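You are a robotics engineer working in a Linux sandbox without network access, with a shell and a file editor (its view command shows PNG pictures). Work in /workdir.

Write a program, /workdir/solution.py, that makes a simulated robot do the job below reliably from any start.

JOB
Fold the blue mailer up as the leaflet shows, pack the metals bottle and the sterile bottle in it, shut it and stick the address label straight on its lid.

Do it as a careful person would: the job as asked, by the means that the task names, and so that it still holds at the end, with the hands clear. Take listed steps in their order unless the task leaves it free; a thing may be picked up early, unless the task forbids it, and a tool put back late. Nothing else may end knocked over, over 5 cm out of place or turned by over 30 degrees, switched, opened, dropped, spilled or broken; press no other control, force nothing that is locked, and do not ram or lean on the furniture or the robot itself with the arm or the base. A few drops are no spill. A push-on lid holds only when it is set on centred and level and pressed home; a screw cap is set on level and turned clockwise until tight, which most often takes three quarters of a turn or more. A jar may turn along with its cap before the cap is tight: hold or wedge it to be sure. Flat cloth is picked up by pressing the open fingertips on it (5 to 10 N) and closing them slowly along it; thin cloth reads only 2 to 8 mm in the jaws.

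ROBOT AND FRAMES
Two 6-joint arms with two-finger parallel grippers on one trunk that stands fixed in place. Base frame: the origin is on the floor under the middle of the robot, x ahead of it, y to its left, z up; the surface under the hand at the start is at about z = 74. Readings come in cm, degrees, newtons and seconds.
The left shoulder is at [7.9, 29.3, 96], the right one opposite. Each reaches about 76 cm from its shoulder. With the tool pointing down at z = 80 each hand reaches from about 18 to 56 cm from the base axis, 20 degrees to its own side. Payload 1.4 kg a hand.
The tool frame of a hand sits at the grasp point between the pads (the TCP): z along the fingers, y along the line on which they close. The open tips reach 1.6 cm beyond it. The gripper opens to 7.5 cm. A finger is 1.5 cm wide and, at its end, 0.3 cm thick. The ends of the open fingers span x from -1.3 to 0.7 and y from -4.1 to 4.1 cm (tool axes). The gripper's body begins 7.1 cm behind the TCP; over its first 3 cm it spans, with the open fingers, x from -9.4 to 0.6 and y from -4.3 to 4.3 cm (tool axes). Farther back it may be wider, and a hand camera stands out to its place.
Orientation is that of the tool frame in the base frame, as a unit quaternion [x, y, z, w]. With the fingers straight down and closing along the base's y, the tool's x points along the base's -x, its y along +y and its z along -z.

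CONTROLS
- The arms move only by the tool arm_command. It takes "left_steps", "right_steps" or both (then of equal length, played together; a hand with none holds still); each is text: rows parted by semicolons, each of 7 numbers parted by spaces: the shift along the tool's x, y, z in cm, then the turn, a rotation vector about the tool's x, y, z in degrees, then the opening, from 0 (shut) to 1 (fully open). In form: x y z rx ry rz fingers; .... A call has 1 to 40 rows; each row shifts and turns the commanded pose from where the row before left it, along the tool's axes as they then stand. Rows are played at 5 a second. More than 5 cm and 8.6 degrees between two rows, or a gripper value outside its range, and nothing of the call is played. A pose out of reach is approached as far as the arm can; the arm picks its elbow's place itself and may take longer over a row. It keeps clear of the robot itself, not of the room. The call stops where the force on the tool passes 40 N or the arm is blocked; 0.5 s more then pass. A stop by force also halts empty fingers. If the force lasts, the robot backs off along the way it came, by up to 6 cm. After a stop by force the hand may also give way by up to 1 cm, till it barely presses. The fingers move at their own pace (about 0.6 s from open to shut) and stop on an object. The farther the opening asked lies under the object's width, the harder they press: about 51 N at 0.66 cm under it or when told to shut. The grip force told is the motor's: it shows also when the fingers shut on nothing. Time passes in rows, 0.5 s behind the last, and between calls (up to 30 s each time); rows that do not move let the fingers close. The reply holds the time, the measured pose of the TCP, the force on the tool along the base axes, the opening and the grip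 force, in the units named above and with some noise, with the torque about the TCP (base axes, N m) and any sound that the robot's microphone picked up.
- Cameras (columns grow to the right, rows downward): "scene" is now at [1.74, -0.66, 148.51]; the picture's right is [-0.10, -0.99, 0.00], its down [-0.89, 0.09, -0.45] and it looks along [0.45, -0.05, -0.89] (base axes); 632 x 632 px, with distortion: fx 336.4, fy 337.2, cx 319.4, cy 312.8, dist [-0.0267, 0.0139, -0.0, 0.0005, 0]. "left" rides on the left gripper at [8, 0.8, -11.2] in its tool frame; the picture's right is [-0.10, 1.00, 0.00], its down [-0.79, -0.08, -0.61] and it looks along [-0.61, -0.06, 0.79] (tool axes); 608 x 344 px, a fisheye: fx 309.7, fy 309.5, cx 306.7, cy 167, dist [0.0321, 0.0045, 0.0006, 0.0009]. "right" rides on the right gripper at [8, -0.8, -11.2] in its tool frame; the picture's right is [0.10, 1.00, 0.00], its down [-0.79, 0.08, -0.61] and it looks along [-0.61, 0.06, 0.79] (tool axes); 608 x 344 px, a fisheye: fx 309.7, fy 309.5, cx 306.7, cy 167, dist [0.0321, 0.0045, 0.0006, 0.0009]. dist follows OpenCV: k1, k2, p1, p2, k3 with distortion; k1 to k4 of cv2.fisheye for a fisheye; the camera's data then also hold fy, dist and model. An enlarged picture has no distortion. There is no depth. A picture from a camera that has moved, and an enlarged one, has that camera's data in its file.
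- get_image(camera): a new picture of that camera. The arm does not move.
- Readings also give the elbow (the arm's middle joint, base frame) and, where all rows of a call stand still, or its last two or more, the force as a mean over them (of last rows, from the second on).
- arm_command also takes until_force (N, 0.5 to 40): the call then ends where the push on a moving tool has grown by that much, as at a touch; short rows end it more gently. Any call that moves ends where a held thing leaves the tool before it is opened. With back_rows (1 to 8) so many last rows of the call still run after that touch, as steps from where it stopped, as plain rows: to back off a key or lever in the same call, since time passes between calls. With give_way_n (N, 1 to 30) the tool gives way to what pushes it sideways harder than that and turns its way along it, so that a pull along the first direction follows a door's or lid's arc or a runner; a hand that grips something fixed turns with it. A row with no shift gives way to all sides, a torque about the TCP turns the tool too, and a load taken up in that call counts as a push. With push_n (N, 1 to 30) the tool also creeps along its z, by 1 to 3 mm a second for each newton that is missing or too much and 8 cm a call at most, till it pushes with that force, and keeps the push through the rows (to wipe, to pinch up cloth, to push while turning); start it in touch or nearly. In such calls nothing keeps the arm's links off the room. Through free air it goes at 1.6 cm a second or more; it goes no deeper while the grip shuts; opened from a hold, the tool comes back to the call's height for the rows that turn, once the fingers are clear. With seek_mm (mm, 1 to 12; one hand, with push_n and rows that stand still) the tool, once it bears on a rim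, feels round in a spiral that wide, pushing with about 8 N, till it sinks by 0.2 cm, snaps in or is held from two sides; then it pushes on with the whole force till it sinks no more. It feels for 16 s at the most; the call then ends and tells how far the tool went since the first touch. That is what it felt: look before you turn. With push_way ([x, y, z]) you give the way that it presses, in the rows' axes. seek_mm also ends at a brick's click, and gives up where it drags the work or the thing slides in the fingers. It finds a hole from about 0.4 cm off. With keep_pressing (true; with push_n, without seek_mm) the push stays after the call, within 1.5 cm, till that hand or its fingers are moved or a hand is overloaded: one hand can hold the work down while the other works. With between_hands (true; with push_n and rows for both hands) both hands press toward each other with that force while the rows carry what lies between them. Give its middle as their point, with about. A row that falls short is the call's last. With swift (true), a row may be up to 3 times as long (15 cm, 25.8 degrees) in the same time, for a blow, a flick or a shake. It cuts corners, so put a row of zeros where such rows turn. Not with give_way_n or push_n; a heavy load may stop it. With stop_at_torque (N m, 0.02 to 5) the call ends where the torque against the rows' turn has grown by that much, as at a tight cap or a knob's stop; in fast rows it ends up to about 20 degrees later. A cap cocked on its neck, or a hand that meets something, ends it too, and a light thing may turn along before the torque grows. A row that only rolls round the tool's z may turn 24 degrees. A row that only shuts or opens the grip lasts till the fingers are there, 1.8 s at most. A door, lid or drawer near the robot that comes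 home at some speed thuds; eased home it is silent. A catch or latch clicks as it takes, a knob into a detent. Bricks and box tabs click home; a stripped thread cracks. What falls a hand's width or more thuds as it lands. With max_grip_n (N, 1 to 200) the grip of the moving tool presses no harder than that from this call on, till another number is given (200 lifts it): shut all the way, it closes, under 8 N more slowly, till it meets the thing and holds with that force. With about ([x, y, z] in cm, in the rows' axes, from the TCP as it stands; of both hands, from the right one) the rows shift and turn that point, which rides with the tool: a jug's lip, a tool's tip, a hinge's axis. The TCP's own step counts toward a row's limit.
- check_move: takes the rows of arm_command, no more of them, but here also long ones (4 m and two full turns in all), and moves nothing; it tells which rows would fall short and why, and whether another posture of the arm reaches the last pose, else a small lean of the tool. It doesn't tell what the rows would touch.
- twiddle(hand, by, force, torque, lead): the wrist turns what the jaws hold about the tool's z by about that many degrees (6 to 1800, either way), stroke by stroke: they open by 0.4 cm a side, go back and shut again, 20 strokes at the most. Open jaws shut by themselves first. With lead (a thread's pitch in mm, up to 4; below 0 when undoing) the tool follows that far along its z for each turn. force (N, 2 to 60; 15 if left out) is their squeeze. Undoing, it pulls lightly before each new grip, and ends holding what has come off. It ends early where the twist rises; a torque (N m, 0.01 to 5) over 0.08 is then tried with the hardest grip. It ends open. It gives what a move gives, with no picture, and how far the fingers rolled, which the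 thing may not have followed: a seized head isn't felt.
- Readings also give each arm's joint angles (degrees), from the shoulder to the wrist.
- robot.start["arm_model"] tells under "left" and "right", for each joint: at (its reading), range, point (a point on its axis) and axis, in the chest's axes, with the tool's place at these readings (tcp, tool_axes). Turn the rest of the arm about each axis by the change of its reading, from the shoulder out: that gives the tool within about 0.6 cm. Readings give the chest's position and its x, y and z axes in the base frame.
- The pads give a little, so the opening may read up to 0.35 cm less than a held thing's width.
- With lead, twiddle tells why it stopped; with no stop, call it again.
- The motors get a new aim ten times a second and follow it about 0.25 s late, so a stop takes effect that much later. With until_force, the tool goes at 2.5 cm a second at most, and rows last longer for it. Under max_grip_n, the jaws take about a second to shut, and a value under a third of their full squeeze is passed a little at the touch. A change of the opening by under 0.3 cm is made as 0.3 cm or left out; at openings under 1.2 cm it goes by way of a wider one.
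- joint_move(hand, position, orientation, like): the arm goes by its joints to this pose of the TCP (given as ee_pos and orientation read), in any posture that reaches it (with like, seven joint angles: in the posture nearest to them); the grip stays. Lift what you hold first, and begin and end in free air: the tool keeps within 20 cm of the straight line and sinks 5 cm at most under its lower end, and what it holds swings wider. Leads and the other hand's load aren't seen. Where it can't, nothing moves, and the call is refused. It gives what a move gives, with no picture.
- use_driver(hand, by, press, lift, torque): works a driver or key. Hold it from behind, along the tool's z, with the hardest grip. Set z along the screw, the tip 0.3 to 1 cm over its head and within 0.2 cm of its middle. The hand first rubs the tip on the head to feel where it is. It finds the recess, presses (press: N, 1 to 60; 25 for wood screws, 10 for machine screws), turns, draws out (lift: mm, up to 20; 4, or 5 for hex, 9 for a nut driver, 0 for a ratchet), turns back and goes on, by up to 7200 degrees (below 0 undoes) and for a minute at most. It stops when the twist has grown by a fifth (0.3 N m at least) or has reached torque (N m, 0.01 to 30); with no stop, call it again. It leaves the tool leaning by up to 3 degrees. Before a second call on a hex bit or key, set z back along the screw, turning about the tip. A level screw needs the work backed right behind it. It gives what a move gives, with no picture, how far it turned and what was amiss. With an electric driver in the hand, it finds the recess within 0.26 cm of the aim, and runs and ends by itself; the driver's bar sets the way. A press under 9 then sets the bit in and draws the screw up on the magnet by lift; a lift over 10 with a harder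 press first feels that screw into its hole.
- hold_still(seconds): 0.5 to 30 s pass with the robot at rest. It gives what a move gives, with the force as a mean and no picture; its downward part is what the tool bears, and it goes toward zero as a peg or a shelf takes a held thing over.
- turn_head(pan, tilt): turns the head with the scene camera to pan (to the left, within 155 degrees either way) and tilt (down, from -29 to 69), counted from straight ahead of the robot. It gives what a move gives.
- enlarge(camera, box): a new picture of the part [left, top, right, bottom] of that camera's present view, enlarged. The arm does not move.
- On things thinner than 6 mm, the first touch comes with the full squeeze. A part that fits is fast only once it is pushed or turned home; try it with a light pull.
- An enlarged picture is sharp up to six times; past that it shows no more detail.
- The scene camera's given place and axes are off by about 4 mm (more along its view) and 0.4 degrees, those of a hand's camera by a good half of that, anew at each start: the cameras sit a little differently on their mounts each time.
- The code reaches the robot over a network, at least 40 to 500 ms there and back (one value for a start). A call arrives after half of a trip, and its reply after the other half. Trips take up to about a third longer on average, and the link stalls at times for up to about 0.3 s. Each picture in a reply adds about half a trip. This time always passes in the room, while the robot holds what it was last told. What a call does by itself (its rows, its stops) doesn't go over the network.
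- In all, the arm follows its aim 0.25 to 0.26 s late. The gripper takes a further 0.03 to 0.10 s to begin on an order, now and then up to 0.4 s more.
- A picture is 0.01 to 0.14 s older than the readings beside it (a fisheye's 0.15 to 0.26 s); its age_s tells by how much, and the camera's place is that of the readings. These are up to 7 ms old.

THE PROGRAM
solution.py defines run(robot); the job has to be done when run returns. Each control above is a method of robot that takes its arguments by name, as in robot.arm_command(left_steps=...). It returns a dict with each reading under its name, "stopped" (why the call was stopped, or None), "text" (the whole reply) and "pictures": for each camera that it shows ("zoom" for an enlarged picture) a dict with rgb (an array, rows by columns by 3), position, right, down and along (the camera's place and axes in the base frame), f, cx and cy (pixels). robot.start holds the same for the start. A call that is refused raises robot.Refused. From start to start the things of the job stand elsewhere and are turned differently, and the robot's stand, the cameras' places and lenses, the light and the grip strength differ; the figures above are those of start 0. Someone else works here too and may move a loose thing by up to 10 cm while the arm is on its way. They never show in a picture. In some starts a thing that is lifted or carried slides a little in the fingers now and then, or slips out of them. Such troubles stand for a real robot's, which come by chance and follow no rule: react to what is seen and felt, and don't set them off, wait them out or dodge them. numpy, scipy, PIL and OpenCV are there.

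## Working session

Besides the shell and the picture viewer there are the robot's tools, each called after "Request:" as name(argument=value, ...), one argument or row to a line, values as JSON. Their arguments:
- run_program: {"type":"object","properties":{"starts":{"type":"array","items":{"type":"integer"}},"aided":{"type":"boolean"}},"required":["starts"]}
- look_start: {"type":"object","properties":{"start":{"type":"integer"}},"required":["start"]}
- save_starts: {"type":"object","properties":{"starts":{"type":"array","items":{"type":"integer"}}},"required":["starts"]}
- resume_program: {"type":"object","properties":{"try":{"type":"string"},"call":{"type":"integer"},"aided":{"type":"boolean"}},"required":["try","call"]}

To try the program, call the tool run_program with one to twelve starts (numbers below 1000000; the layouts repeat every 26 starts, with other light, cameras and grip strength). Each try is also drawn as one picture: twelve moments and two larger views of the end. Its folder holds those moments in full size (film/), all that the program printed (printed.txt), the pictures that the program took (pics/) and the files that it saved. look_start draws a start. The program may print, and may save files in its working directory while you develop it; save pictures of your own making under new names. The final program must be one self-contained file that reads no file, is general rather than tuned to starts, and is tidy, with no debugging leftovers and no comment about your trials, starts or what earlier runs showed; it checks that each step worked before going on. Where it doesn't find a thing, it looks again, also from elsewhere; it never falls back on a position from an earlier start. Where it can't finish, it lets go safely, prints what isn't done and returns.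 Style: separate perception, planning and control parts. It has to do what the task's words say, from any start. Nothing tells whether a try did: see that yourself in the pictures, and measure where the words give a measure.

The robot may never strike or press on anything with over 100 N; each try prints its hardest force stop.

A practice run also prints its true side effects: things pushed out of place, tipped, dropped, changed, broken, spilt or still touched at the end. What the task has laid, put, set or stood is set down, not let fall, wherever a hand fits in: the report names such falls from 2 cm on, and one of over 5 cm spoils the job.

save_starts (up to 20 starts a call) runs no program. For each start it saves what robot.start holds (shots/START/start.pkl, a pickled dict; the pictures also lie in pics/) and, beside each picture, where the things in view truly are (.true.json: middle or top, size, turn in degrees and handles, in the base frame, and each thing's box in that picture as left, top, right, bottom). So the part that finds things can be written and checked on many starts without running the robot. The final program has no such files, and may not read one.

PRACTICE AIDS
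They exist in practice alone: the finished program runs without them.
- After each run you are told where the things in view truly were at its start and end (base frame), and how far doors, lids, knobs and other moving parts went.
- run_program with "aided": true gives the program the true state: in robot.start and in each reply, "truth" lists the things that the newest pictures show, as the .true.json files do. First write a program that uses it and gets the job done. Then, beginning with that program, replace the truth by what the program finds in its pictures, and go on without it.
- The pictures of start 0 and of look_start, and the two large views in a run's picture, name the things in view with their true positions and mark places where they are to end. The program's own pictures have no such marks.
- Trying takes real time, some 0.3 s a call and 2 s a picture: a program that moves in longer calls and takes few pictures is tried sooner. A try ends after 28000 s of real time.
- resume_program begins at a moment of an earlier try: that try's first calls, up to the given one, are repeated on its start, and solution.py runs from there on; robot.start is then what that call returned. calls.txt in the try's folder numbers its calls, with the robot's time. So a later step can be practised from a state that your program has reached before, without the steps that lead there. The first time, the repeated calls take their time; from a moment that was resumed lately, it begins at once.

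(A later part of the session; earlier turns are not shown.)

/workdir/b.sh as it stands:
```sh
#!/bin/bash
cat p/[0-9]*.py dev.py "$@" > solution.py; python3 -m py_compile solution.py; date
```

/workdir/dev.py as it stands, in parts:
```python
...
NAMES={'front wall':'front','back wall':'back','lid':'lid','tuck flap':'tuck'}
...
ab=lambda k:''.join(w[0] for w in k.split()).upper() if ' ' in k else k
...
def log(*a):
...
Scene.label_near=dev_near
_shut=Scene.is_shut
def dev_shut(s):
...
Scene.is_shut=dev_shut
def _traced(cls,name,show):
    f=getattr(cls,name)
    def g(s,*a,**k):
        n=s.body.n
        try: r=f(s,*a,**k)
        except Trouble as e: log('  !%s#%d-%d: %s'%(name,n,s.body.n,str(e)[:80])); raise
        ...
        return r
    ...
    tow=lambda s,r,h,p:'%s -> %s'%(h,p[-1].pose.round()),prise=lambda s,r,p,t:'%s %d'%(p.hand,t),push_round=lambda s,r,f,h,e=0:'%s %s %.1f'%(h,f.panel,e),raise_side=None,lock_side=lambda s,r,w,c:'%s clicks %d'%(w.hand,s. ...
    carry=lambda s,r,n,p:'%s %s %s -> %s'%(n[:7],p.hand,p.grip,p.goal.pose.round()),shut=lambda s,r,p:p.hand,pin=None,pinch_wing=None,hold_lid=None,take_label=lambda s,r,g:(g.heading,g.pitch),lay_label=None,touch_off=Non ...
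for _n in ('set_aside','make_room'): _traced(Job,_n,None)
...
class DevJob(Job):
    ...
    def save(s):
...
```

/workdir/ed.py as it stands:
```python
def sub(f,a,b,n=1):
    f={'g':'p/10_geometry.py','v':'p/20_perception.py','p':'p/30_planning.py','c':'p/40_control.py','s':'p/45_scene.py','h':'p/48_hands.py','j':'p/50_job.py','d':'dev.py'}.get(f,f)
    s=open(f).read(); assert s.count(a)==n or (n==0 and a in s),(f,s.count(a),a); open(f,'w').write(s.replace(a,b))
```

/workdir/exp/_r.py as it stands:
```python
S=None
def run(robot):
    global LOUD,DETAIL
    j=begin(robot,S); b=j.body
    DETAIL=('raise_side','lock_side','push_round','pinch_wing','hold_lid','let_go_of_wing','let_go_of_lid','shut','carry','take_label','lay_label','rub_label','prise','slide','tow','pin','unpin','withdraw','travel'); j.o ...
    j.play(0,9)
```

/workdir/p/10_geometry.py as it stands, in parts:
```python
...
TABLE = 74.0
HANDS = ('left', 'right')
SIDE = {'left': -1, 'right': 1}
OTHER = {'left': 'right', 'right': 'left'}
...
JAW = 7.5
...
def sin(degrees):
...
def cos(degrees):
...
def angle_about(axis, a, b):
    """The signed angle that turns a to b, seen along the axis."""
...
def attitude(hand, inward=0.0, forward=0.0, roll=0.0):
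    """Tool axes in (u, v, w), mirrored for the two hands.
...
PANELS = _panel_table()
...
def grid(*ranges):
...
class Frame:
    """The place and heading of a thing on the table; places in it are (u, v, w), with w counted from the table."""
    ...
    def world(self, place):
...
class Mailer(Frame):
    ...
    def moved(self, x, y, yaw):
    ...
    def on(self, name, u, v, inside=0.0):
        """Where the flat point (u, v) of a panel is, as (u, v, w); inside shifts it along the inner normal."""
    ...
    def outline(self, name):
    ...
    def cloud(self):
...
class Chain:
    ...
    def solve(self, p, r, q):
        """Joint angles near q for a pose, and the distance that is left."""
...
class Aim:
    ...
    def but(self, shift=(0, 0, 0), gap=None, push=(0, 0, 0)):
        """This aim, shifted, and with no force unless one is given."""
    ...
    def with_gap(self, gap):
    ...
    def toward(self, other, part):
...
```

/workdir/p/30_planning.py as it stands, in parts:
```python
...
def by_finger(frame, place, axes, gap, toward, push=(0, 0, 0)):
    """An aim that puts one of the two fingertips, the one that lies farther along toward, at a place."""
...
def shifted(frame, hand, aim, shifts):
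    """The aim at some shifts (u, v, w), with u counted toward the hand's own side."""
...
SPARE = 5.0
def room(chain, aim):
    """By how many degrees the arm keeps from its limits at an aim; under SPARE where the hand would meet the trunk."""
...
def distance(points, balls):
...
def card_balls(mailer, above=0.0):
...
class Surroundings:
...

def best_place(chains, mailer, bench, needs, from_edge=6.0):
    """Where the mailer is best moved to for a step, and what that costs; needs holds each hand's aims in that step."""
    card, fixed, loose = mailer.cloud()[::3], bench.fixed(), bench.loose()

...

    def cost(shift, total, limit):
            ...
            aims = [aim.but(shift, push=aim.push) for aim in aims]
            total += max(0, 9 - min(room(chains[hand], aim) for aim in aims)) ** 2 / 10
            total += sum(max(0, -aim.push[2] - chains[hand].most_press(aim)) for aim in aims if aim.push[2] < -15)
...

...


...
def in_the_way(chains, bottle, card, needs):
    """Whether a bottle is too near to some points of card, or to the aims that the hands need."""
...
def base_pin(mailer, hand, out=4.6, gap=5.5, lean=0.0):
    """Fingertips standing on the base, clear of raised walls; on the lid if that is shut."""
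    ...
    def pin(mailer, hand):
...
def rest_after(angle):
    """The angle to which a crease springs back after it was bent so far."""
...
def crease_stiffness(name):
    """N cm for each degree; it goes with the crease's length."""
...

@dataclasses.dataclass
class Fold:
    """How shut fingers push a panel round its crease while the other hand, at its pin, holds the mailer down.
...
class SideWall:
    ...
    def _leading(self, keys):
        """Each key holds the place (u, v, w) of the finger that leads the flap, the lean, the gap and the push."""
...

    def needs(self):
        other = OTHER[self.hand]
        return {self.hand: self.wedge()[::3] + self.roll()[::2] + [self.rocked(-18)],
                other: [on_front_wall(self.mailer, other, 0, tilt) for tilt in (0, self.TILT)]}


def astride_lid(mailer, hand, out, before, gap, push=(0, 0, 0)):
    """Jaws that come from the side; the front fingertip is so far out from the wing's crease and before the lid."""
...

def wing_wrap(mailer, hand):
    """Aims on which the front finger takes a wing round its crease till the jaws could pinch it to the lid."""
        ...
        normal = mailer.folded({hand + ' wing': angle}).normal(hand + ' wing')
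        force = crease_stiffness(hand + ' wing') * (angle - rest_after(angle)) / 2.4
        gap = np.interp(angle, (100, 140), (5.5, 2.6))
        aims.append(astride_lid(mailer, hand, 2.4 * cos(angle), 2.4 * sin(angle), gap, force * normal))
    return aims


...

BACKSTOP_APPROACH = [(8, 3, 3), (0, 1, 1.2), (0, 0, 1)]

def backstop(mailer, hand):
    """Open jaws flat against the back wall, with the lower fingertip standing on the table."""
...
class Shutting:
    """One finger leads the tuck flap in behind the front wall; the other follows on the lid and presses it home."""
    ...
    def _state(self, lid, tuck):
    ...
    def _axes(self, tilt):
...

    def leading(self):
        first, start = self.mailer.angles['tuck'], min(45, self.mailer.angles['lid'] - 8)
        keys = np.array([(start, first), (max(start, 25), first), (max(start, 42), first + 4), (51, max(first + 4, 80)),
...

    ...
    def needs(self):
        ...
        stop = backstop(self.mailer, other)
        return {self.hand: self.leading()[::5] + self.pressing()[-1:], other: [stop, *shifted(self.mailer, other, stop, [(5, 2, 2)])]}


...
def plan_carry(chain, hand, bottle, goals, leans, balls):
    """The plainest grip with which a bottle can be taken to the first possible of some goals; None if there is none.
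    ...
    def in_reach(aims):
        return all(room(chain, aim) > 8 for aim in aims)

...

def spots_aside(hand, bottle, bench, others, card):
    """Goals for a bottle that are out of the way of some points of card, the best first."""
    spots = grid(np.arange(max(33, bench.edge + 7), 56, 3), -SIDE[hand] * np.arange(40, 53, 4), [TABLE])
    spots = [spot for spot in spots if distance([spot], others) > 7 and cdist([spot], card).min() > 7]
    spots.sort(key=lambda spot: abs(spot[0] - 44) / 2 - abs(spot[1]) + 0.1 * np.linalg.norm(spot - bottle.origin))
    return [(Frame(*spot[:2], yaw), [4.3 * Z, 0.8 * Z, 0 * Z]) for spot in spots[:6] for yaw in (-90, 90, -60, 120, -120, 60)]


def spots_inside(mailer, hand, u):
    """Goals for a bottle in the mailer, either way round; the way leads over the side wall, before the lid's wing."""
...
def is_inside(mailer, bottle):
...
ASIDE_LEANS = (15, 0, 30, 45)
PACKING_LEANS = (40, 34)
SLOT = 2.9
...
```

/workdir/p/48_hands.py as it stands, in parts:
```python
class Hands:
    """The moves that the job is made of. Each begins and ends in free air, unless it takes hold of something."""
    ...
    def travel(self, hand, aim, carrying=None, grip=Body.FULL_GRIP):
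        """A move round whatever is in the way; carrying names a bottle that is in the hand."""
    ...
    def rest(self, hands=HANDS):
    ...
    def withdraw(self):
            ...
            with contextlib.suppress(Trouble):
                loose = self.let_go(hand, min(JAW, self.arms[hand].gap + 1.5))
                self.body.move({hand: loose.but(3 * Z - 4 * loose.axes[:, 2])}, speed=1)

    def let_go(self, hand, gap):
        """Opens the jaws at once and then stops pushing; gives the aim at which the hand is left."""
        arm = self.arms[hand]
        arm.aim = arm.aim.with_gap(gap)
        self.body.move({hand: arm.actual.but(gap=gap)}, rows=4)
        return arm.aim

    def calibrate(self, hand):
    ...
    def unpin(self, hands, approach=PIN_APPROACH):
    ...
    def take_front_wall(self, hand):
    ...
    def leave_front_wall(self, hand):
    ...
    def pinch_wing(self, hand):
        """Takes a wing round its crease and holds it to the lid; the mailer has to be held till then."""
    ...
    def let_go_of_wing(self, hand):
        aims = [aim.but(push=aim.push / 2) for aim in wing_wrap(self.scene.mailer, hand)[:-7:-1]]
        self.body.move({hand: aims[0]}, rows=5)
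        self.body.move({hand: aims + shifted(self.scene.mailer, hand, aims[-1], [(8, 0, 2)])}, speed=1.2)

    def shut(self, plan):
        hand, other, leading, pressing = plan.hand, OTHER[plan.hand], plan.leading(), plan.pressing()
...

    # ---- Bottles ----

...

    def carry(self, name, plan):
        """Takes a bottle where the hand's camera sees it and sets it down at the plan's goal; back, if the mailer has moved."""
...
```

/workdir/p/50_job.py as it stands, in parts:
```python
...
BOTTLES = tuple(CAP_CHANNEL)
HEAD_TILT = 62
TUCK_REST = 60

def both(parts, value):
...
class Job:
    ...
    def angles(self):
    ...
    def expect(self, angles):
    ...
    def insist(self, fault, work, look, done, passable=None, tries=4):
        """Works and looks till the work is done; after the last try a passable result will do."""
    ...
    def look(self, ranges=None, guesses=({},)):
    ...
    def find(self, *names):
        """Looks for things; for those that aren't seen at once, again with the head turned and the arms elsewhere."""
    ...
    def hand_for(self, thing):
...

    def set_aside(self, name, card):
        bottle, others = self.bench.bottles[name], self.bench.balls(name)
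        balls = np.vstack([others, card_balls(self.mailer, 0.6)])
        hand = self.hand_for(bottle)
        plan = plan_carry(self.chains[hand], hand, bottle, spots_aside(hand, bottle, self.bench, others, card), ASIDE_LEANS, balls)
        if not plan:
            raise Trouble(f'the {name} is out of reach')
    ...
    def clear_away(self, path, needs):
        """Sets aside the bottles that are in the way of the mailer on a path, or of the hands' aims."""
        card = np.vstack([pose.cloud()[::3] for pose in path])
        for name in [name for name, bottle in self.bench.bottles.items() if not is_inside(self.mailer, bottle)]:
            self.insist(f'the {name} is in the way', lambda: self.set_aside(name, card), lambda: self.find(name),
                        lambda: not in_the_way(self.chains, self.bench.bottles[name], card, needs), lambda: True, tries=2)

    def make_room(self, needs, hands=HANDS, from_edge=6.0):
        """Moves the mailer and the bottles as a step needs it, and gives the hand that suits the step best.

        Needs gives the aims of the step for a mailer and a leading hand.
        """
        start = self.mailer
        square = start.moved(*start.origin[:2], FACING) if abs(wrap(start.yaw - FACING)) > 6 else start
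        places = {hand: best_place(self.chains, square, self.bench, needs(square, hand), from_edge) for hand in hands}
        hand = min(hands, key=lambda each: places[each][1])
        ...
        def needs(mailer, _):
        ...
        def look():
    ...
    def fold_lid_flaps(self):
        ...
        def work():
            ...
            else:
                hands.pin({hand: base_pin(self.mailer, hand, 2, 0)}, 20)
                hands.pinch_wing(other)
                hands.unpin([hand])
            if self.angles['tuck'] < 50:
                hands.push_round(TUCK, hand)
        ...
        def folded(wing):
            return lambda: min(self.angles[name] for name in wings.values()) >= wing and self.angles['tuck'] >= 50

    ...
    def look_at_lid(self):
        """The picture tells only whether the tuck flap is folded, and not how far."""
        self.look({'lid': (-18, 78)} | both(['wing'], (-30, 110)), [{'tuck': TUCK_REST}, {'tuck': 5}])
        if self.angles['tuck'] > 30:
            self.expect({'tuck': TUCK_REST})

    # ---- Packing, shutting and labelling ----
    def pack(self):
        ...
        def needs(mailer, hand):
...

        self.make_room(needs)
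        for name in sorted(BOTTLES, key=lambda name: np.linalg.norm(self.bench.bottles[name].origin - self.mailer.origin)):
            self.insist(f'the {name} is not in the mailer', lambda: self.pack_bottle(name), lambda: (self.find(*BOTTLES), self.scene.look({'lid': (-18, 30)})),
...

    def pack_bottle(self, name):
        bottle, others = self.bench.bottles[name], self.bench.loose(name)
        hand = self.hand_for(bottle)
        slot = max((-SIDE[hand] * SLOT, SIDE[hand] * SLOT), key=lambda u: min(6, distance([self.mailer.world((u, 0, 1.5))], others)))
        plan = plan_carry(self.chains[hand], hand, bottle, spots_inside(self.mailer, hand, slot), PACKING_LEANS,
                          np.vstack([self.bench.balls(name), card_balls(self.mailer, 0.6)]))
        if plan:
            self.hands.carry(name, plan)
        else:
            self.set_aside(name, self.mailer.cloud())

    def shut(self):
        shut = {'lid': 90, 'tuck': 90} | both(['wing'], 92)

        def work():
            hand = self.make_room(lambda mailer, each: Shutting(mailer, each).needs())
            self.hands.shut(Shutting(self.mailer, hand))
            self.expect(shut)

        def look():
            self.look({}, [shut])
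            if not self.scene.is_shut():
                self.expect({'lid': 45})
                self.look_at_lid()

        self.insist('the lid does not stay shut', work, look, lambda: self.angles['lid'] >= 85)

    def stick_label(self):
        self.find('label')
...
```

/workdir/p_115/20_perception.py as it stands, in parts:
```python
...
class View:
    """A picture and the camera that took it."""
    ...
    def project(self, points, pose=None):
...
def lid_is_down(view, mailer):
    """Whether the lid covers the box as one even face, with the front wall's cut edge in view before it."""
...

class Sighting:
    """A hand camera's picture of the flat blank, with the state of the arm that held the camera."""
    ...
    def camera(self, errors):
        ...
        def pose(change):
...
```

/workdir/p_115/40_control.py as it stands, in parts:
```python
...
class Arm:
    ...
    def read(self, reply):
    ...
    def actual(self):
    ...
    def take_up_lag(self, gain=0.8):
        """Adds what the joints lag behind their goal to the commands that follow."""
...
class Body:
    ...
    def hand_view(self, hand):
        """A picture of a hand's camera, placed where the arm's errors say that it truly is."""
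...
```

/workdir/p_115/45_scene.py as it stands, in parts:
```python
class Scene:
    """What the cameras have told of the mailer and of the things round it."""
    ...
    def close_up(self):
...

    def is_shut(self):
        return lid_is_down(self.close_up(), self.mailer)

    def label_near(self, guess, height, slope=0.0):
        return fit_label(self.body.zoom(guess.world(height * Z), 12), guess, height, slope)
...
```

```bash
cd /workdir && sed -n '/^class MailerFinder/,/^def /p' p/20_perception.py; cat lg.sh dt.sh; ls runs | tail -8
```

```text
class MailerFinder:
    """Fits the mailer's place and its crease angles to one picture of the head camera.

    Other blue is given as the points on the table's plane that it covers in the picture; these count for nothing.
    """

    def __init__(self, view, other_blue):
        self.view = view
        self.shrink = 1.0
        self.blue = self.counted = None
        self.clear = np.ones(view.blueness.shape, np.uint8)
        for pixel in view.project(other_blue, view.given).astype(int).tolist():
            cv2.circle(self.clear, pixel, int(view.focal[0] / 180) + 1, 0, -1)
        logs = np.log(view.smooth + 8)
        self.gradient = np.dstack([cv2.Sobel(logs, -1, *order, scale=1 / 8) for order in ((1, 0), (0, 1))])

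    def _prepare(self, mailer, cell, anywhere=False):
        """Makes a small picture of the blue patches at the mailer, with pixels of about that many cm."""
        distance = np.linalg.norm(mailer.origin - self.view.pose[0])
        self.shrink = min(1.0, distance / self.view.focal[0] / cell)
        blue = cv2.morphologyEx((self.view.blueness > View.BLUE).astype(np.uint8), cv2.MORPH_OPEN, np.ones((3, 3)))
        outlines, _ = cv2.findContours(cv2.morphologyEx(blue, cv2.MORPH_CLOSE, np.ones((9, 9))), cv2.RETR_EXTERNAL,
                                       cv2.CHAIN_APPROX_SIMPLE)
        drawn = cv2.convexHull(self.view.project(mailer.cloud()).astype(np.int32))
        patches = [line for line in outlines if cv2.contourArea(line) > 15 * (self.view.focal[0] / distance) ** 2
                   and (anywhere or cv2.intersectConvexConvex(drawn, cv2.convexHull(line))[0] > cv2.contourArea(line) / 4)]
        self.blue, self.counted = (cv2.resize(mask.astype(np.float32), None, fx=self.shrink, fy=self.shrink, interpolation=cv2.INTER_AREA)
                                   for mask in (cv2.drawContours(0 * blue, patches, -1, 1, -1) * self.clear, self.clear))

    def silhouette(self, mailer):
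        picture = np.zeros(self.blue.shape, np.uint8)
        for name in PANELS:
            corners = (self.view.project(mailer.outline(name)) + 0.5) * self.shrink - 0.5
            cv2.fillPoly(picture, [np.round(corners * 16).astype(np.int32)], 1, shift=4)
        return picture * self.counted

    def overlap(self, mailer):
        drawn = self.silhouette(mailer)
        return np.minimum(drawn, self.blue).sum() / max(1.0, np.maximum(drawn, self.blue).sum())

    def stray(self, mailer):
        """The share of the blue that lies well outside the mailer; hands that hide some of it add nothing."""
        self._prepare(mailer, 0.3)
        return (self.blue * (1 - cv2.dilate(self.silhouette(mailer), np.ones((9, 9))))).sum() / max(1.0, self.blue.sum())

    def _shifted_onto_blue(self, mailer, reach):
        pad = int(reach * self.shrink * self.view.focal[0] / np.linalg.norm(mailer.origin - self.view.pose[0])) + 1
        fits = cv2.matchTemplate(np.pad(self.blue, pad), self.silhouette(mailer), cv2.TM_CCORR)
        shift = (np.array(cv2.minMaxLoc(fits)[3]) - pad) / self.shrink
        pixels = self.view.project(mailer.origin + np.array([0 * X, X, Y]))
        move = np.linalg.solve((pixels[1:] - pixels[0]).T, shift)
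        return mailer.moved(*(mailer.origin[:2] + move), mailer.yaw)

    def search(self, guess, reach, turn):
        """The place within that reach and turn of a guess where the mailer covers the blue best."""
        self._prepare(guess, 0.6, anywhere=True)
        turned = [guess.moved(*guess.origin[:2], guess.yaw + change) for change in np.arange(-turn, turn + 1, 6)]
        found = [self._shifted_onto_blue(self._shifted_onto_blue(mailer, reach), 3) for mailer in turned]
        return max(found, key=self.overlap)

    def _edge_support(self, mailer, names):
        """How well the cut edges of some panels lie on edges of the picture, in cm of length."""
        rim = Rim(self.view, mailer, names=names)
        rim.keep(rim.cut)
        spots = rim.pixels[:, None] + rim.normal[:, None] * np.arange(-2, 2.1)[:, None]
        columns, rows = np.round(spots).astype(int).transpose(2, 0, 1)
        gradient = self.gradient[rows, columns].reshape(*rows.shape, 2, 3)
        across = np.linalg.norm(np.einsum('nkic,ni->nkc', gradient, rim.normal), axis=2)
        strength = across ** 3 / ((gradient ** 2).sum((2, 3)) + 1e-9)
        return ((np.clip(strength.max(1, initial=0) / 0.06, 0, 1) - 0.4) * np.minimum(rim.length, 1)).sum() * Rim.STEP

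    def scan(self, mailer, name, angles):
        """The mailer with that one of the angles at a crease which explains the picture best."""
        carried = [other for other in PANELS if name in lineage(other)]
        area = (np.linalg.norm(mailer.origin - self.view.pose[0]) / self.view.focal[0] / self.shrink) ** 2

        def worth(state):
            wrong = np.abs(self.silhouette(state) - self.blue).sum() * area
            return self._edge_support(state, carried) - wrong - abs(state.angles[name] - mailer.angles[name]) / 100

        return max((mailer.folded({name: angle}) for angle in angles), key=worth)

    def refine(self, mailer, spreads, reaches=(8, 4, 3)):
        """Moves the silhouette onto the picture's; spreads tells which creases may turn, and about how far."""
        names, first = list(spreads), mailer
        spread = np.array([5, 5, 20, *spreads.values()], float)

        def state(values):
            return Mailer(*(first.origin[:2] + values[:2]), first.yaw + values[2],
                          first.angles | {name: first.angles[name] + change for name, change in zip(names, values[3:])})

        values = np.zeros(len(spread))
        for reach in reaches:
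            rim = Rim(self.view, state(values))
            rim.match_silhouette(reach)
            values = least_squares(lambda v: np.r_[robust(rim.misfit(rim.points(state(v)), None), reach / 3), v / spread],
                                   values, x_scale=spread, max_nfev=6).x
        return state(values)

    def fit(self, guess, ranges, locked=()):
        """The mailer as the picture shows it, and how well it fits; ranges gives the angles that creases may have."""
        def scanned(mailer, step):
            self._prepare(mailer, 0.2)
            for name, (low, high) in ranges.items():
                mailer = self.scan(mailer, name, np.r_[mailer.angles[name], np.arange(low, high + 1, step)])
            return mailer

        spreads = {name: 3.0 for name, angle in guess.angles.items() if angle and name not in locked} | dict.fromkeys(ranges, 8.0)
        self._prepare(guess, 0.2)
        mailer = self.refine(scanned(guess, 6), spreads)
        if self.overlap(mailer) < 0.95:
            moved = self.refine(scanned(self.search(guess, 14, 60), 6), spreads)
            mailer = max(mailer, moved, key=self.overlap)
        mailer = scanned(mailer, 3)
        refined = self.refine(mailer, spreads)
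        if self.overlap(refined) > self.overlap(mailer) - 0.02:
            mailer = refined
        return mailer, self.overlap(mailer)


def lid_is_down(view, mailer):
#!/bin/bash
# lg.sh run... : logs, squeezed, without the lines of single calls;  FROM=n starts at stage n
for r in "$@"; do for d in runs/$r*; do echo "--- $d"; sed 's/  */ /g; s/\[ /[/g; s/\. / /g; s/\.\]/]/g; s/-0\b\([^.]\)/0\1/g' $d/log.txt | grep -v "^ [0-9]* [LR|]" | grep -v "^ aim" | sed -n "/^== ${FROM:-}/,\$p" | cut -c1-${W:-150}; done; done
#!/bin/bash
# dt.sh run_startN from to [creases regex]: the lines of single calls
sed 's/  */ /g; s/\[ /[/g; s/\. / /g; s/\.\]/]/g; s/ \]/]/g; s/-0\b\([^.]\)/0\1/g' runs/$1/log.txt | grep "^ [0-9]* [LR|]" | awk -v a=$2 -v b=$3 '$1>=a && $1<=b' | python3 -c "
import sys,re
keep=re.compile('${4:-XXX}')
for l in sys.stdin:
    print(' '.join(w for w in l.split() if not re.match(r'\w+=',w) or (keep.match(w) and '?' not in w)))"
112_start7
113_start7
114_start7
115_start7
116_start4
116_start7
117_start0
117_start13
```

```bash
cd /workdir && FROM=8 ./lg.sh 117_start0 | head -30; ./dt.sh 117_start0 702 740 'lid|tuck' | cut -c1-150
```

```text
--- runs/117_start0
== 8 shutting the lid
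 tow#692-699 left -> [47 2 -89]
 look#702 (47.6 1.8 -88)d[-0.5 -0.6]-1 ov0.97 RW=95(106)
 RESET 703 left [-0.2 1.1 -1 3 0.5 -2.3]
 shut#702-734 right
 look#737 (41.1 0.5 -56)d[-0.6 -0.6]0 ov0.94 tuck=37(90) LW=103(92)
 is_shut True
 done #738 t0 cpu4
== 9 sticking the label on
 label#743 exp [40.8 -36.5 260 ] 7.5 seen [40.5 -36.4 262 ] true [41.4, -35.8, 81.5] -98.0 0 on box [30.4 -20.9 7.5] -42
 find#743 label [41 -36 262] d [-0.9 -0.6] 0
 slide#743-752 6/6 -> [41 1 -90]
 look#755 (40.7 0.8 -79)d[-0.6 -0.5]0 ov0.96 LW=103(92)
 take_label#755-762 (np.float64(-10.0), np.float64(45.0))
 label#764 exp [40.5 -36.4 262 ] 7.5 seen None true [41.7, 0.4, 85.2] -78.0 27 on box [1 0.2 11.2] 1
 label#767 exp [41.2 -1.2 -79.4] 10.4 seen [40.8 -0.4 -78.6] true [41.5, 0.1, 84.0] -78.0 29 on box [1.2 0 10 ] 1
 label#769 exp [41.2 -1.2 -79.4] 10.4 seen [40.3 -1.1 -78.9] true [41.6, -0.3, 84.3] -79.0 26 on box [1.6 0 10.3] 0
 RESET 781 right [-0.7 -3.5 3.5 -0.1 0 -0.6]
 look#789 (35.4 -0.2 -74)d[-0.7 -0.5]-1 ov0.96 lid=55(103) tuck=38(90) LW=103(92)
 label#790 exp [36 -2.1 -73.5] 5.1 seen None true [37.1, -1.9, 82.7] -76.0 34 on box [2.4 0.3 8.7] -3
GAVE UP the label is not seen straight on the lid
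703 L[-9.9 9.6 6.2]4.8/0 <62 F[-1 -1 1] | [-0.6 0.5] 1 tuck=48
706 L[-1.7 5.8 3.4]4.8/0 <59 F[1 8 -2] | [-0.4 0.1] 2 tuck=48
707 L[-1.8 6.3 2.9]4.9/0 <60 F[3 4 16] | [-0.4 0] 2
708 L[-1.7 6.3 2.9]4.9/0 <60 F[0 1 15] | [-0.4 0] 2
709 L[-1.6 6.2 2.9]4.9/0 <59 F[0 2 14] | [-0.4 0] 2
710 L[-1.6 6.2 2.9]4.9/0 <58 F[0 0 15] | [-0.4 0] 2 tuck=48
711 L[-1.6 6.2 2.9]4.9/0 <58 F[0 -1 15] | [-0.4 0] 2 tuck=48
712 L[-1.6 6.2 2.9]4.9/0 <58 F[0 0 15] R[-3.8 2.3 15.6]4.9/0 <30 F[4 -4 1] | [-0.4 -1.4] 7 lid=16 tuck=50
713 L[-1.6 6.3 2.9]4.9/0 <58 F[0 -1 15] R[-3.9 -1.1 13.9]4.9/0 <29 F[4 -3 2] | [-0.8 -2.2] 10 lid=33 tuck=49
714 L[-1.6 6.3 2.9]4.9/0 <58 F[0 -1 15] R[-4.6 -2 12.1]4.9/0 <30 F[5 -9 0] | [-1.8 -1.4] 7 lid=47 tuck=49
715 L[-1.6 6.3 2.9]4.9/0 <58 F[0 0 15] R[-4.3 -2.1 10.6]4.6/0 <30 F[-4 7 1] | [-1.4 0] 6 lid=59 tuck=49
716 L[-1.6 6.3 2.9]5.0/0 <58 F[0 0 15] R[-4.3 -2.7 9.4]4.6/0 <30 F[-4 5 2] | [-1.5 0.1] 5 lid=68 tuck=49
717 L[-1.6 6.3 2.9]5.0/0 <58 F[0 0 16] R[-4.4 -1.4 9.6]4.0/0 <33 F[-3 5 0] | [-1.4 0.1] 5 lid=66 tuck=49
718 L[-1.6 6.3 2.9]5.0/0 <58 F[0 0 16] R[-4.5 -1.7 9.5]4.0/0 <33 F[-4 6 0] | [-1.4 -0.1] 6 lid=66 tuck=49
719 L[-1.6 6.3 2.9]5.0/0 <58 F[0 0 15] R[-4.5 -2 9.4]4.0/0 <32 F[-3 5 0] | [-1.5 -0.2] 7 lid=67 tuck=49
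720 L[-1.6 6.3 2.9]5.0/0 <58 F[0 -1 15] R[-4.3 -2.6 9.1]4.0/0 <32 F[-2 4 0] | [-1.5 -0.7] 9 lid=69 tuck=49
721 L[-1.6 6.3 2.9]5.0/0 <58 F[0 0 15] R[-4.1 -3.7 8.1]4.0/0 <32 F[-4 6 0] | [-1.4 -1.4] 12 lid=76 tuck=49
722 L[-1.6 6.3 2.9]5.0/0 <58 F[0 0 15] R[-4.3 -1.6 8.6]3.7/0 <37 F[0 0 3] | [-1.3 -0.8] 9 lid=70 tuck=48
723 L[-1.6 6.3 2.9]5.0/0 <58 F[0 -1 15] R[-4.3 -1.6 8.6]3.7/0 <37 F[0 1 3] | [-1.3 -0.8] 9 lid=69 tuck=48
724 L[-1.6 6.3 2.9]5.0/0 <58 F[0 -1 15] R[-4.3 -2.3 8]3.7/0 <36 F[1 1 2] | [-1.3 -1.2] 10 lid=74 tuck=48
725 L[-1.6 6.3 2.9]5.0/0 <58 F[-1 0 14] R[-4.4 -2.7 7.7]3.7/0 <36 F[0 1 2] | [-1.4 -1.5] 11 lid=77 tuck=48
726 L[-1.6 6.3 2.9]5.0/0 <58 F[0 0 15] R[-4.2 -3.7 6.8]3.7/0 <36 F[0 1 3] | [-1.2 -2.3] 13 lid=85 tuck=48
727 L[-1.6 6.3 2.9]5.0/0 <58 F[-1 -2 16] R[-4.3 -3.4 6.9]3.7/0 <33 F[2 -4 1] | [-1.3 -2.3] 13 lid=84 tuck=48
728 L[-1.6 6.3 2.9]5.0/0 <58 F[0 0 15] R[-4.4 -4 7]5.2/0 <32 F[3 -4 1] | [-1.6 -3.4] 17 lid=84 tuck=47
729 L[-1.6 6.3 2.9]5.0/0 <58 F[0 -1 15] R[-4.3 -4.7 6.4]5.5/0 <31 F[3 -4 2] | [-1.6 -4.2] 19 lid=87 tuck=47
730 L[-1.6 6.3 2.9]5.0/0 <58 F[0 -1 15] R[-4.3 -4.6 6.2]5.5/0 <30 F[4 -4 4] | [-1.6 -4.2] 19 lid=87 tuck=46
731 L[-1.7 6.3 2.9]5.0/0 <58 F[1 3 15] R[-4.4 -4.6 6.1]5.5/0 <31 F[3 -5 7] | [-1.6 -4.2] 19 lid=87 tuck=42
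732 L[-1.7 6.3 2.8]5.0/0 <58 F[0 3 15] R[-4.5 -4.4 6.4]5.5/0 <31 F[1 3 17] | [-1.6 -4.2] 19 lid=87 tuck=35
733 L[-1.6 6.3 2.9]5.0/0 <58 F[0 1 15] R[-4.2 -5.2 11]5.5/0 <30 F[0 0 -3] | [-1.5 -4.5] 21 lid=54 tuck=37
734 L[-9.1 9.3 5.8]5.1/0 <58 F[1 -5 1] R[-4.3 -5.3 11.1]5.5/0 <30 F[0 0 -2] | [-1.5 -4.5] 21 lid=54 tuck=37
735 R[-4.3 -5.3 11.2]5.5/0 <30 F[0 1 -3] | [-1.5 -4.5] 21 lid=54 tuck=37
736 | [0.5 -5.9] 32 tuck=37
739 | [-0.2 0.8] 0 lid=54 tuck=37
740 | [-0.2 0.8] 0
```

```bash
cd /workdir && rm -rf p_117 && cp -r p p_117 && cat > e118.py <<'EOF'
exec(open('ed.py').read())
# A
sub('h','''                loose = self.let_go(hand, min(JAW, self.arms[hand].gap + 1.5))
                self.body.move({hand: loose.but(3 * Z - 4 * loose.axes[:, 2])}, speed=1)
''','''                loose = self.arms[hand].actual.but(gap=min(JAW, self.arms[hand].gap + 1.5))
                self.body.move({hand: loose}, rows=5)
                self.body.move({hand: loose.but(3 * Z - 4 * loose.axes[:, 2])}, speed=1)
''')
sub('h','''        """Opens the jaws at once and then stops pushing; gives the aim at which the hand is left."""
        arm = self.arms[hand]
        arm.aim = arm.aim.with_gap(gap)
        self.body.move({hand: arm.actual.but(gap=gap)}, rows=4)
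        return arm.aim
''','''        """Eases the grip and the push together and then opens the jaws; gives the aim at which the hand is left."""
        arm = self.arms[hand]
        held, loose = arm.aim, arm.actual.but(gap=gap)
        easing = [held.toward(loose, part).with_gap(arm.gap - 0.33) for part in (0.25, 0.5, 0.7, 0.85)]
        self.body.move({hand: easing + [loose] * 4}, rows=1)
        return arm.aim
''')
# B
s=open('p/30_planning.py').read()
a=s.index("    def leading(self):\n        first, start"); b=s.index("    def needs(self):\n        other = OTHER[self.hand]\n        stop = backstop")
s=s[:a]+'''    def _leading(self, lid, tuck, off=0.0):
        """The front finger is so far off the tuck flap; on it, it pushes as the two creases need it."""
        state = self._state(lid, tuck)
        front, rear = state.on('tuck', self.u, 23.6, -0.25 - off), state.on('lid', self.u, 18.0, -0.5 - off)
        levers = [np.cross(X, front - state.on(name, *PANELS[name][1]))[1:] for name in ('lid', 'tuck')]
        torques = [crease_torque(name, state.angles[name], self.mailer.angles[name]) for name in ('lid', 'tuck')]
        axes = self._axes(max(np.interp(lid, (0, 50), (20, -5)), angle_about(X, Y, rear - front)))
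        return by_finger(self.mailer, front, axes, np.linalg.norm(rear - front), -Y, (0, *np.linalg.solve(levers, torques)))

    def _keys(self):
        lid, tuck = self.mailer.angles['lid'] + self.mailer.angles['back'] - 90, self.mailer.angles['tuck']
        keys = [(10, tuck + 8), (30, 72), (42, 86), (52, 100), (60, 112), (65, 118), (70, 118), (75, 114)]
        return np.array([(lid, tuck), *np.maximum(keys, (lid + 2, tuck + 8))])

    def approach(self):
        return [self._leading(*self._keys()[0], off) for off in (5, 2)]

    def leading(self):
        """Stretches of aims that bend the tuck flap ahead of the lid, so that its edge comes down behind the front wall."""
        keys = self._keys()
        return [[self._leading(*key) for key in np.linspace(a, b, 4)[1:]] for a, b in zip(keys, keys[1:])]

    def pressing(self):
        keys = [(75, 24, 3.4, 2), (77, 12, 4.6, 2), (83, 6, 5.5, 2), (90, 4, 5.5, 3), (91, 4, 5.5, 8)]
        return [by_finger(self.mailer, self._state(lid, 90).on('lid', self.u, 18.0, -0.4), self._axes(tilt), gap, Y, -force * Z)
                for lid, tilt, gap, force in keys]

'''+s[b:]
s=s.replace("return {self.hand: self.leading()[::5] + self.pressing()[-1:], other: [stop, *shifted(self.mailer, other, stop, [(5, 2, 2)])]}",
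"""return {self.hand: self.approach()[1:] + [aims[-1] for aims in self.leading()[::2]] + self.pressing()[-1:],
                other: [stop, *shifted(self.mailer, other, stop, [(5, 2, 2)])]}""")
s=s.replace('''@dataclasses.dataclass
class Fold:''','''def crease_torque(name, angle, rest):
    """N cm that bend a crease on to an angle from its rest."""
    return crease_stiffness(name) * max(0, min(angle - rest, angle - rest_after(angle)))


@dataclasses.dataclass
class Fold:''')
# D
s=s.replace('''def wing_wrap(mailer, hand):''','''def wing_wrap(mailer, hand, radius=2.4):''')
s=s.replace('''        force = crease_stiffness(hand + ' wing') * (angle - rest_after(angle)) / 2.4
''','''        force = crease_torque(hand + ' wing', angle, 0) / radius
''').replace("astride_lid(mailer, hand, 2.4 * cos(angle), 2.4 * sin(angle), gap, force * normal)","astride_lid(mailer, hand, radius * cos(angle), radius * sin(angle), gap, force * normal)")
s=s.replace('''BACKSTOP_APPROACH = [''','''def side_view(mailer, hand):
    """A place from which the hand's camera looks along the lid's crease."""
    return mailer.aim((SIDE[hand] * 22, 0, 17), attitude(hand, 54, 0, 90), JAW)


BACKSTOP_APPROACH = [''')
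# E
s=s.replace('''def best_place(chains, mailer, bench, needs, from_edge=6.0):
    """Where the mailer is best moved to for a step, and what that costs; needs holds each hand's aims in that step."""''','''def best_place(chains, mailer, bench, needs, from_edge=6.0, ample=9.0):
    """Where the mailer is best moved to for a step, and what that costs.

    Needs holds each hand's aims in that step; ample is the room that the arms should have there.
    """''').replace("total += max(0, 9 - min(room(","total += max(0, ample - min(room(")
s=s.replace("return all(room(chain, aim) > 8 for aim in aims)","return all(room(chain, aim) > SPARE for aim in aims)")
s=s.replace('''def spots_aside(hand, bottle, bench, others, card):
    """Goals for a bottle that are out of the way of some points of card, the best first."""
    spots = grid(np.arange(max(33, bench.edge + 7), 56, 3), -SIDE[hand] * np.arange(40, 53, 4), [TABLE])
    spots = [spot for spot in spots if distance([spot], others) > 7 and cdist([spot], card).min() > 7]
    spots.sort(key=lambda spot: abs(spot[0] - 44) / 2 - abs(spot[1]) + 0.1 * np.linalg.norm(spot - bottle.origin))
    return [(Frame(*spot[:2], yaw), [4.3 * Z, 0.8 * Z, 0 * Z]) for spot in spots[:6] for yaw in (-90, 90, -60, 120, -120, 60)]
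''','''def spots_aside(hand, bottle, bench, others, card, suits):
    """Goals for a bottle that are clear of some points of card and that suit it, the best first."""
    spots = grid(np.arange(max(33, bench.edge + 7), 56, 3), -SIDE[hand] * np.arange(36, 53, 4), [TABLE])
    spots = [spot for spot in spots if distance([spot], others) > 7 and cdist([spot], card).min() > 7]
    spots.sort(key=lambda spot: abs(spot[0] - 44) / 2 - abs(spot[1]) + 0.1 * np.linalg.norm(spot - bottle.origin))
    frames = (Frame(*spot[:2], yaw) for spot in spots for yaw in (-90, 90, -60, 120, -120, 60))
    return [(frame, [4.3 * Z, 0.8 * Z, 0 * Z]) for frame in itertools.islice(filter(suits, frames), 24)]
''')
open('p/30_planning.py','w').write(s)
s=open('p/48_hands.py').read()
a=s.index("    def shut(self, plan):"); b=s.index("    # ---- Bottles ----")
s=s[:a]+'''    def look_from_side(self):
        """Brings the angles of the lid and the tuck flap up to date with a hand's camera."""
        mailer = self.scene.mailer
        hand = max(HANDS, key=lambda each: room(self.arms[each].chain, side_view(mailer, each)))
        self.travel(hand, side_view(mailer, hand))
        self.scene.mailer = fit_lid(self.body.hand_view(hand), mailer)

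    def shut(self, hand):
        """Shuts the lid; the tuck flap's spring pushes the mailer back against the other hand."""
        other, mailer, move = OTHER[hand], self.scene.mailer, self.body.move
        stop = backstop(mailer, other)
        self.pin({other: stop}, 16, BACKSTOP_APPROACH)
        play = (self.arms[other].actual.tip - stop.tip) @ mailer.axes[:, 1]
        plan = Shutting(mailer.moved(*mailer.world(play * Y)[:2], mailer.yaw), hand)
        far, near = plan.approach()
        self.travel(hand, far)
        move({hand: near}, free=True)
        for aims in plan.leading():
            move({hand: aims}, speed=0.8, trimmed=True)
            self.arms[hand].take_up_lag(0.5)
        for aim in plan.pressing():
            move({hand: aim}, speed=0.5, trimmed=True)
        move({hand: [aim.but(), aim.but(6 * Z)]}, speed=0.5)
        self.unpin([other], BACKSTOP_APPROACH)

'''+s[b:]
s=s.replace('''wing_wrap(self.scene.mailer, hand)[:-7:-1]]
        self.body.move({hand: aims[0]}, rows=5)
        self.body.move({hand: aims + shifted(self.scene.mailer, hand, aims[-1], [(8, 0, 2)])}, speed=1.2)
''','''wing_wrap(self.scene.mailer, hand, 1.6)[:-7:-1]]
        self.body.move({hand: aims[0]}, rows=6)
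        self.body.move({hand: aims + shifted(self.scene.mailer, hand, aims[-1], [(2, 0, 0)])}, speed=0.4)
        self.body.move({hand: shifted(self.scene.mailer, hand, aims[-1], [(8, 0, 2)])}, speed=1.2)
''')
open('p/48_hands.py','w').write(s)
# C
s=open('p/20_perception.py').read()
a=s.index("def lid_is_down("); b=s.index("class Sighting:")
s=s[:a]+'''def fit_lid(view, mailer):
    """The mailer with the angles of lid and tuck flap that a hand camera's picture from the side shows."""
    shrink, reach = 0.5, 7
    weights = np.where(view.blueness > View.BLUE, 1, -1).astype(np.float32)
    weights[115:, :235] = weights[115:, 375:] = weights[255:] = 0
    weights = np.pad(cv2.resize(weights, None, fx=shrink, fy=shrink, interpolation=cv2.INTER_AREA), reach)

    def worth(state):
        drawn = np.zeros(np.subtract(weights.shape, 2 * reach), np.uint8)
        for name in PANELS:
            cv2.fillPoly(drawn, [np.round(view.project(state.outline(name)) * shrink * 16).astype(np.int32)], 1, shift=4)
        return cv2.matchTemplate(weights, drawn.astype(np.float32), cv2.TM_CCORR).max()

    def best(lids, tucks):
        return max((mailer.folded({'lid': lid, 'tuck': tuck}) for lid, tuck in grid(lids, tucks)), key=worth)

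    rough = best(np.arange(-18, 91, 6), np.arange(0, 100, 12)).angles
    return best(rough['lid'] + np.arange(-4.5, 5, 1.5), rough['tuck'] + np.arange(-12, 13, 3))


'''+s[b:]
open('p/20_perception.py','w').write(s)
sub('s','''    def is_shut(self):
        return lid_is_down(self.close_up(), self.mailer)

''','')
sub('j','TUCK_REST = 60','TUCK_REST = 50')
sub('j','''    def set_aside(self, name, card):
        bottle, others = self.bench.bottles[name], self.bench.balls(name)
        balls = np.vstack([others, card_balls(self.mailer, 0.6)])
        hand = self.hand_for(bottle)
        plan = plan_carry(self.chains[hand], hand, bottle, spots_aside(hand, bottle, self.bench, others, card), ASIDE_LEANS, balls)
''','''    def set_aside(self, name, card, suits):
        bottle, others = self.bench.bottles[name], self.bench.balls(name)
        hand = self.hand_for(bottle)
        plan = plan_carry(self.chains[hand], hand, bottle, spots_aside(hand, bottle, self.bench, others, card, suits),
                          ASIDE_LEANS, np.vstack([others, card_balls(self.mailer, 0.6)]))
''')
sub('j','''        card = np.vstack([pose.cloud()[::3] for pose in path])
        for name in [name for name, bottle in self.bench.bottles.items() if not is_inside(self.mailer, bottle)]:
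            self.insist(f'the {name} is in the way', lambda: self.set_aside(name, card), lambda: self.find(name),
                        lambda: not in_the_way(self.chains, self.bench.bottles[name], card, needs), lambda: True, tries=2)

    def make_room(self, needs, hands=HANDS, from_edge=6.0):''','''        card = np.vstack([pose.cloud()[::3] for pose in path])

        def clear(bottle):
            return not in_the_way(self.chains, bottle, card, needs)

        for name in [name for name, bottle in self.bench.bottles.items() if not is_inside(self.mailer, bottle)]:
            self.insist(f'the {name} is in the way', lambda: self.set_aside(name, card, clear), lambda: self.find(name),
                        lambda: clear(self.bench.bottles[name]), lambda: True, tries=2)

    def make_room(self, needs, hands=HANDS, from_edge=6.0, ample=9.0):''')
sub('j',"needs(square, hand), from_edge) for hand","needs(square, hand), from_edge, ample) for hand")
sub('j','''                hands.pin({hand: base_pin(self.mailer, hand, 2, 0)}, 20)
                hands.pinch_wing(other)
                hands.unpin([hand])
            if self.angles['tuck'] < 50:''','''                hands.take_front_wall(hand)
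                hands.pinch_wing(other)
                hands.leave_front_wall(hand)
            if self.angles['tuck'] < 35:''')
sub('j',"and self.angles['tuck'] >= 50","and self.angles['tuck'] >= 35")
sub('j','''        """The picture tells only whether the tuck flap is folded, and not how far."""
        self.look({'lid': (-18, 78)} | both(['wing'], (-30, 110)), [{'tuck': TUCK_REST}, {'tuck': 5}])
        if self.angles['tuck'] > 30:
            self.expect({'tuck': TUCK_REST})
''','''        """From above, the angles of lid and tuck flap can be taken for each other; from the side they can't."""
        self.look({'lid': (-18, 90)} | both(['wing'], (-30, 110)), [{}, {'tuck': 5}, {'lid': 55, 'tuck': TUCK_REST}])
        self.hands.look_from_side()
''')
sub('j',"        self.make_room(needs)\n        for name in sorted(BOTTLES","        self.make_room(needs, ample=13)\n        for name in sorted(BOTTLES")
s=open('p/50_job.py').read()
a=s.index("    def pack_bottle(self, name):"); b=s.index("    def stick_label(self):")
s=s[:a]+'''    def pack_bottle(self, name):
        """Sets a bottle in the mailer; one that lies so that no grip serves for this is first laid down elsewhere."""
        hand, others = self.hand_for(self.bench.bottles[name]), self.bench.loose(name)
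        slot = max((-SIDE[hand] * SLOT, SIDE[hand] * SLOT), key=lambda u: min(6, distance([self.mailer.world((u, 0, 1.5))], others)))
        balls = np.vstack([self.bench.balls(name), card_balls(self.mailer, 0.6)])

        def packing(bottle):
            return plan_carry(self.chains[hand], hand, bottle, spots_inside(self.mailer, hand, slot), PACKING_LEANS, balls)

        plan = packing(self.bench.bottles[name])
        if plan:
            self.hands.carry(name, plan)
        else:
            self.set_aside(name, self.mailer.cloud(), packing)

    def shut(self):
        shut = {'lid': 90, 'tuck': 90} | both(['wing'], 92)

        def work():
            self.hands.shut(self.make_room(lambda mailer, each: Shutting(mailer, each).needs()))
            self.expect(shut)

        self.hands.look_from_side()
        self.insist('the lid does not stay shut', work, self.look_at_lid, lambda: self.angles['lid'] >= 85)
        self.expect(shut)

'''+s[b:]
open('p/50_job.py','w').write(s)
s=open('dev.py').read()
a=s.index("_shut=Scene.is_shut"); b=s.index("def _traced")
s=s[:a]+'''_side=Hands.look_from_side
def dev_side(s):
    _side(s); b=s.body; m=s.scene.mailer; T=b.truth
    pickle.dump(dict(pic=b.reply['pictures'],m=(*m.pose,m.angles)),open('side%04d.pkl'%b.n,'wb'))
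    log(' side#%d'%b.n,*['%s=%s%s(%.0f)'%(ab(NAMES[k]),round(T[k]['now']) if k in T else '-','?'*(T.get(k,{}).get('n')!=b.n),m.angles[NAMES[k]]) for k in ('lid','tuck flap')]); b.job.save()
Hands.look_from_side=dev_side
'''+s[b:]
s=s.replace("shut=lambda s,r,p:p.hand","shut=lambda s,r,h:h")
open('dev.py','w').write(s)
EOF
python3 e118.py && cat t25.py | head -50
```

```text
exec(open('t18.py').read().split('def lax')[0])
import sys
BOX={'back':89,'front':88,'tuck':60,'left wing':95,'right wing':95}|both(['outer','front ear','back ear'],90)|both(['top'],92)|both(['inner'],87)
class FB:
    arms={h:type('A',(),dict(chain=CH[h])) for h in HANDS}
for s in map(int,sys.argv[1:]):
    T=things(s); S=pickle.load(open(f'shots/{s}/start.pkl','rb')); v=View(S['pictures']['scene']); t0=time.time()
    j=Job(FB()); B=j.bench; B.edge=table_edge(v); B.leaflet=find_leaflet(v)[0]; fr=lambda k:Frame(*T[k]['centre'][:2],T[k]['yaw'])
    B.feeder=fr('address label'); B.bottles={k:fr(k) for k in BOTTLES}; j.scene.mailer=mtrue(s); out=[]
    def slide(st,path,f): n=min(map(len,st.values())); j.scene.mailer=path[n-1]; out.append('slide%d/%d%s'%(n,len(path),j.mailer.pose.round().astype(int)))
    def carry(n,p): B.bottles[n]=p.goal; out.append('%s%s>%s'%(n[:3],p.grip,p.goal.pose.round().astype(int)))
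    j.hands.slide=slide; j.hands.carry=carry; j.hands.withdraw=lambda:out.append('TROUBLE'); j.look=lambda *a:None; j.find=lambda *a:None; j.scene.look=lambda *a:None
    try:
        j.lay_out(); out.append('| sight%s'%[len(list(sighting_aims(CH[h],h,j.mailer,B.balls()))) for h in HANDS])
        j.expect(BOX); j.pack()
    except Trouble as e: out.append(str(e))
    print(s,'e%.0f'%B.edge,*out,'%.0fs'%(time.time()-t0))
```

```bash
cd /workdir && ./m.py "117_start0:702:8:9:DETAIL=('shut','lay_label','rub_label'); j.on=('lid','tuck'); b.joints=True; j.bench.bottles.clear()" "117_start13:484:6:9:DETAIL=('shut','lay_label','rub_label','let_go_of_wing'); j.on=('',)" && sed -i "s/j.hands.slide=slide;/j.hands.slide=slide; j.hands.tow=lambda h,p:slide({h:p},p,0);/; s/'tuck':60/'tuck':50/" t25.py && (head -5 t18.py; timeout 500 python3 t25.py 6 7 12 13 17 19 21 2>&1 | cut -c1-330)
```

```text
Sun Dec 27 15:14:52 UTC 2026
exec(open('off.py').read())
def things(s):
    T={}
    for f in glob.glob(f'shots/{s}/pics/*.true.json'):
        for t in json.load(open(f))['things']: T[t['name']]=t
6 e30 met(15, 0, 0, 0)>[ 43  52 -90] slide6/6[ 43   4 -87] | sight[9, 9] ste(34, 0, 0, 0)>[ 43   1 -87] met(40, 0, 0, 0)>[ 43   7 -87] 1s
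7 e24 slide7/7[ 40   4 -79] slide3/3[ 40   4 -94] | sight[9, 9] ste(40, 0, 0, 0)>[ 40   1 -94] met(40, 0, 0, 0)>[ 41   7 -94] 2s
12 e20 slide8/8[  34    0 -102] slide4/4[ 34   0 -85] | sight[8, 9] slide6/6[ 42   0 -85] met(40, 0, 0, 0)>[ 43  -3 -85] ste(40, 180, 0, 0)>[42  3 95] 3s
13 e24 met(15, 0, 0, 0)>[ 45  52 -90] ste(15, 180, 0, 0)>[33 52 90] slide9/9[ 40   4 -81] slide3/3[ 40   4 -94] | sight[9, 9] met(34, 0, 0, 0)>[ 40   1 -94] ste(15, 180, 0, 0)>[45 52 90] ste(40, 180, 0, 0)>[40  7 86] 2s
17 e19 slide4/4[ 35  -2 -86] | sight[9, 9] slide5/5[ 42  -2 -86] met(40, 180, 0, 0)>[42 -5 94] ste(0, 0, 30, 24)>[ 45  52 -90] ste(40, 0, 0, 0)>[ 42   1 -86] 2s
19 e25 | sight[9, 9] slide4/4[ 41   2 -90] ste(40, 0, 0, 0)>[ 41  -1 -90] met(40, 0, -15, 0)>[ 41   5 -90] 1s
21 e30 ste(30, 0, 0, 0)>[ 46  52 -90] slide7/7[ 42  -8 -78] slide4/4[ 42  -8 -95] | sight[9, 9] met(40, 180, 0, 0)>[ 42 -11  85] ste(40, 0, 0, 0)>[ 43  -5 -95] 2s
```

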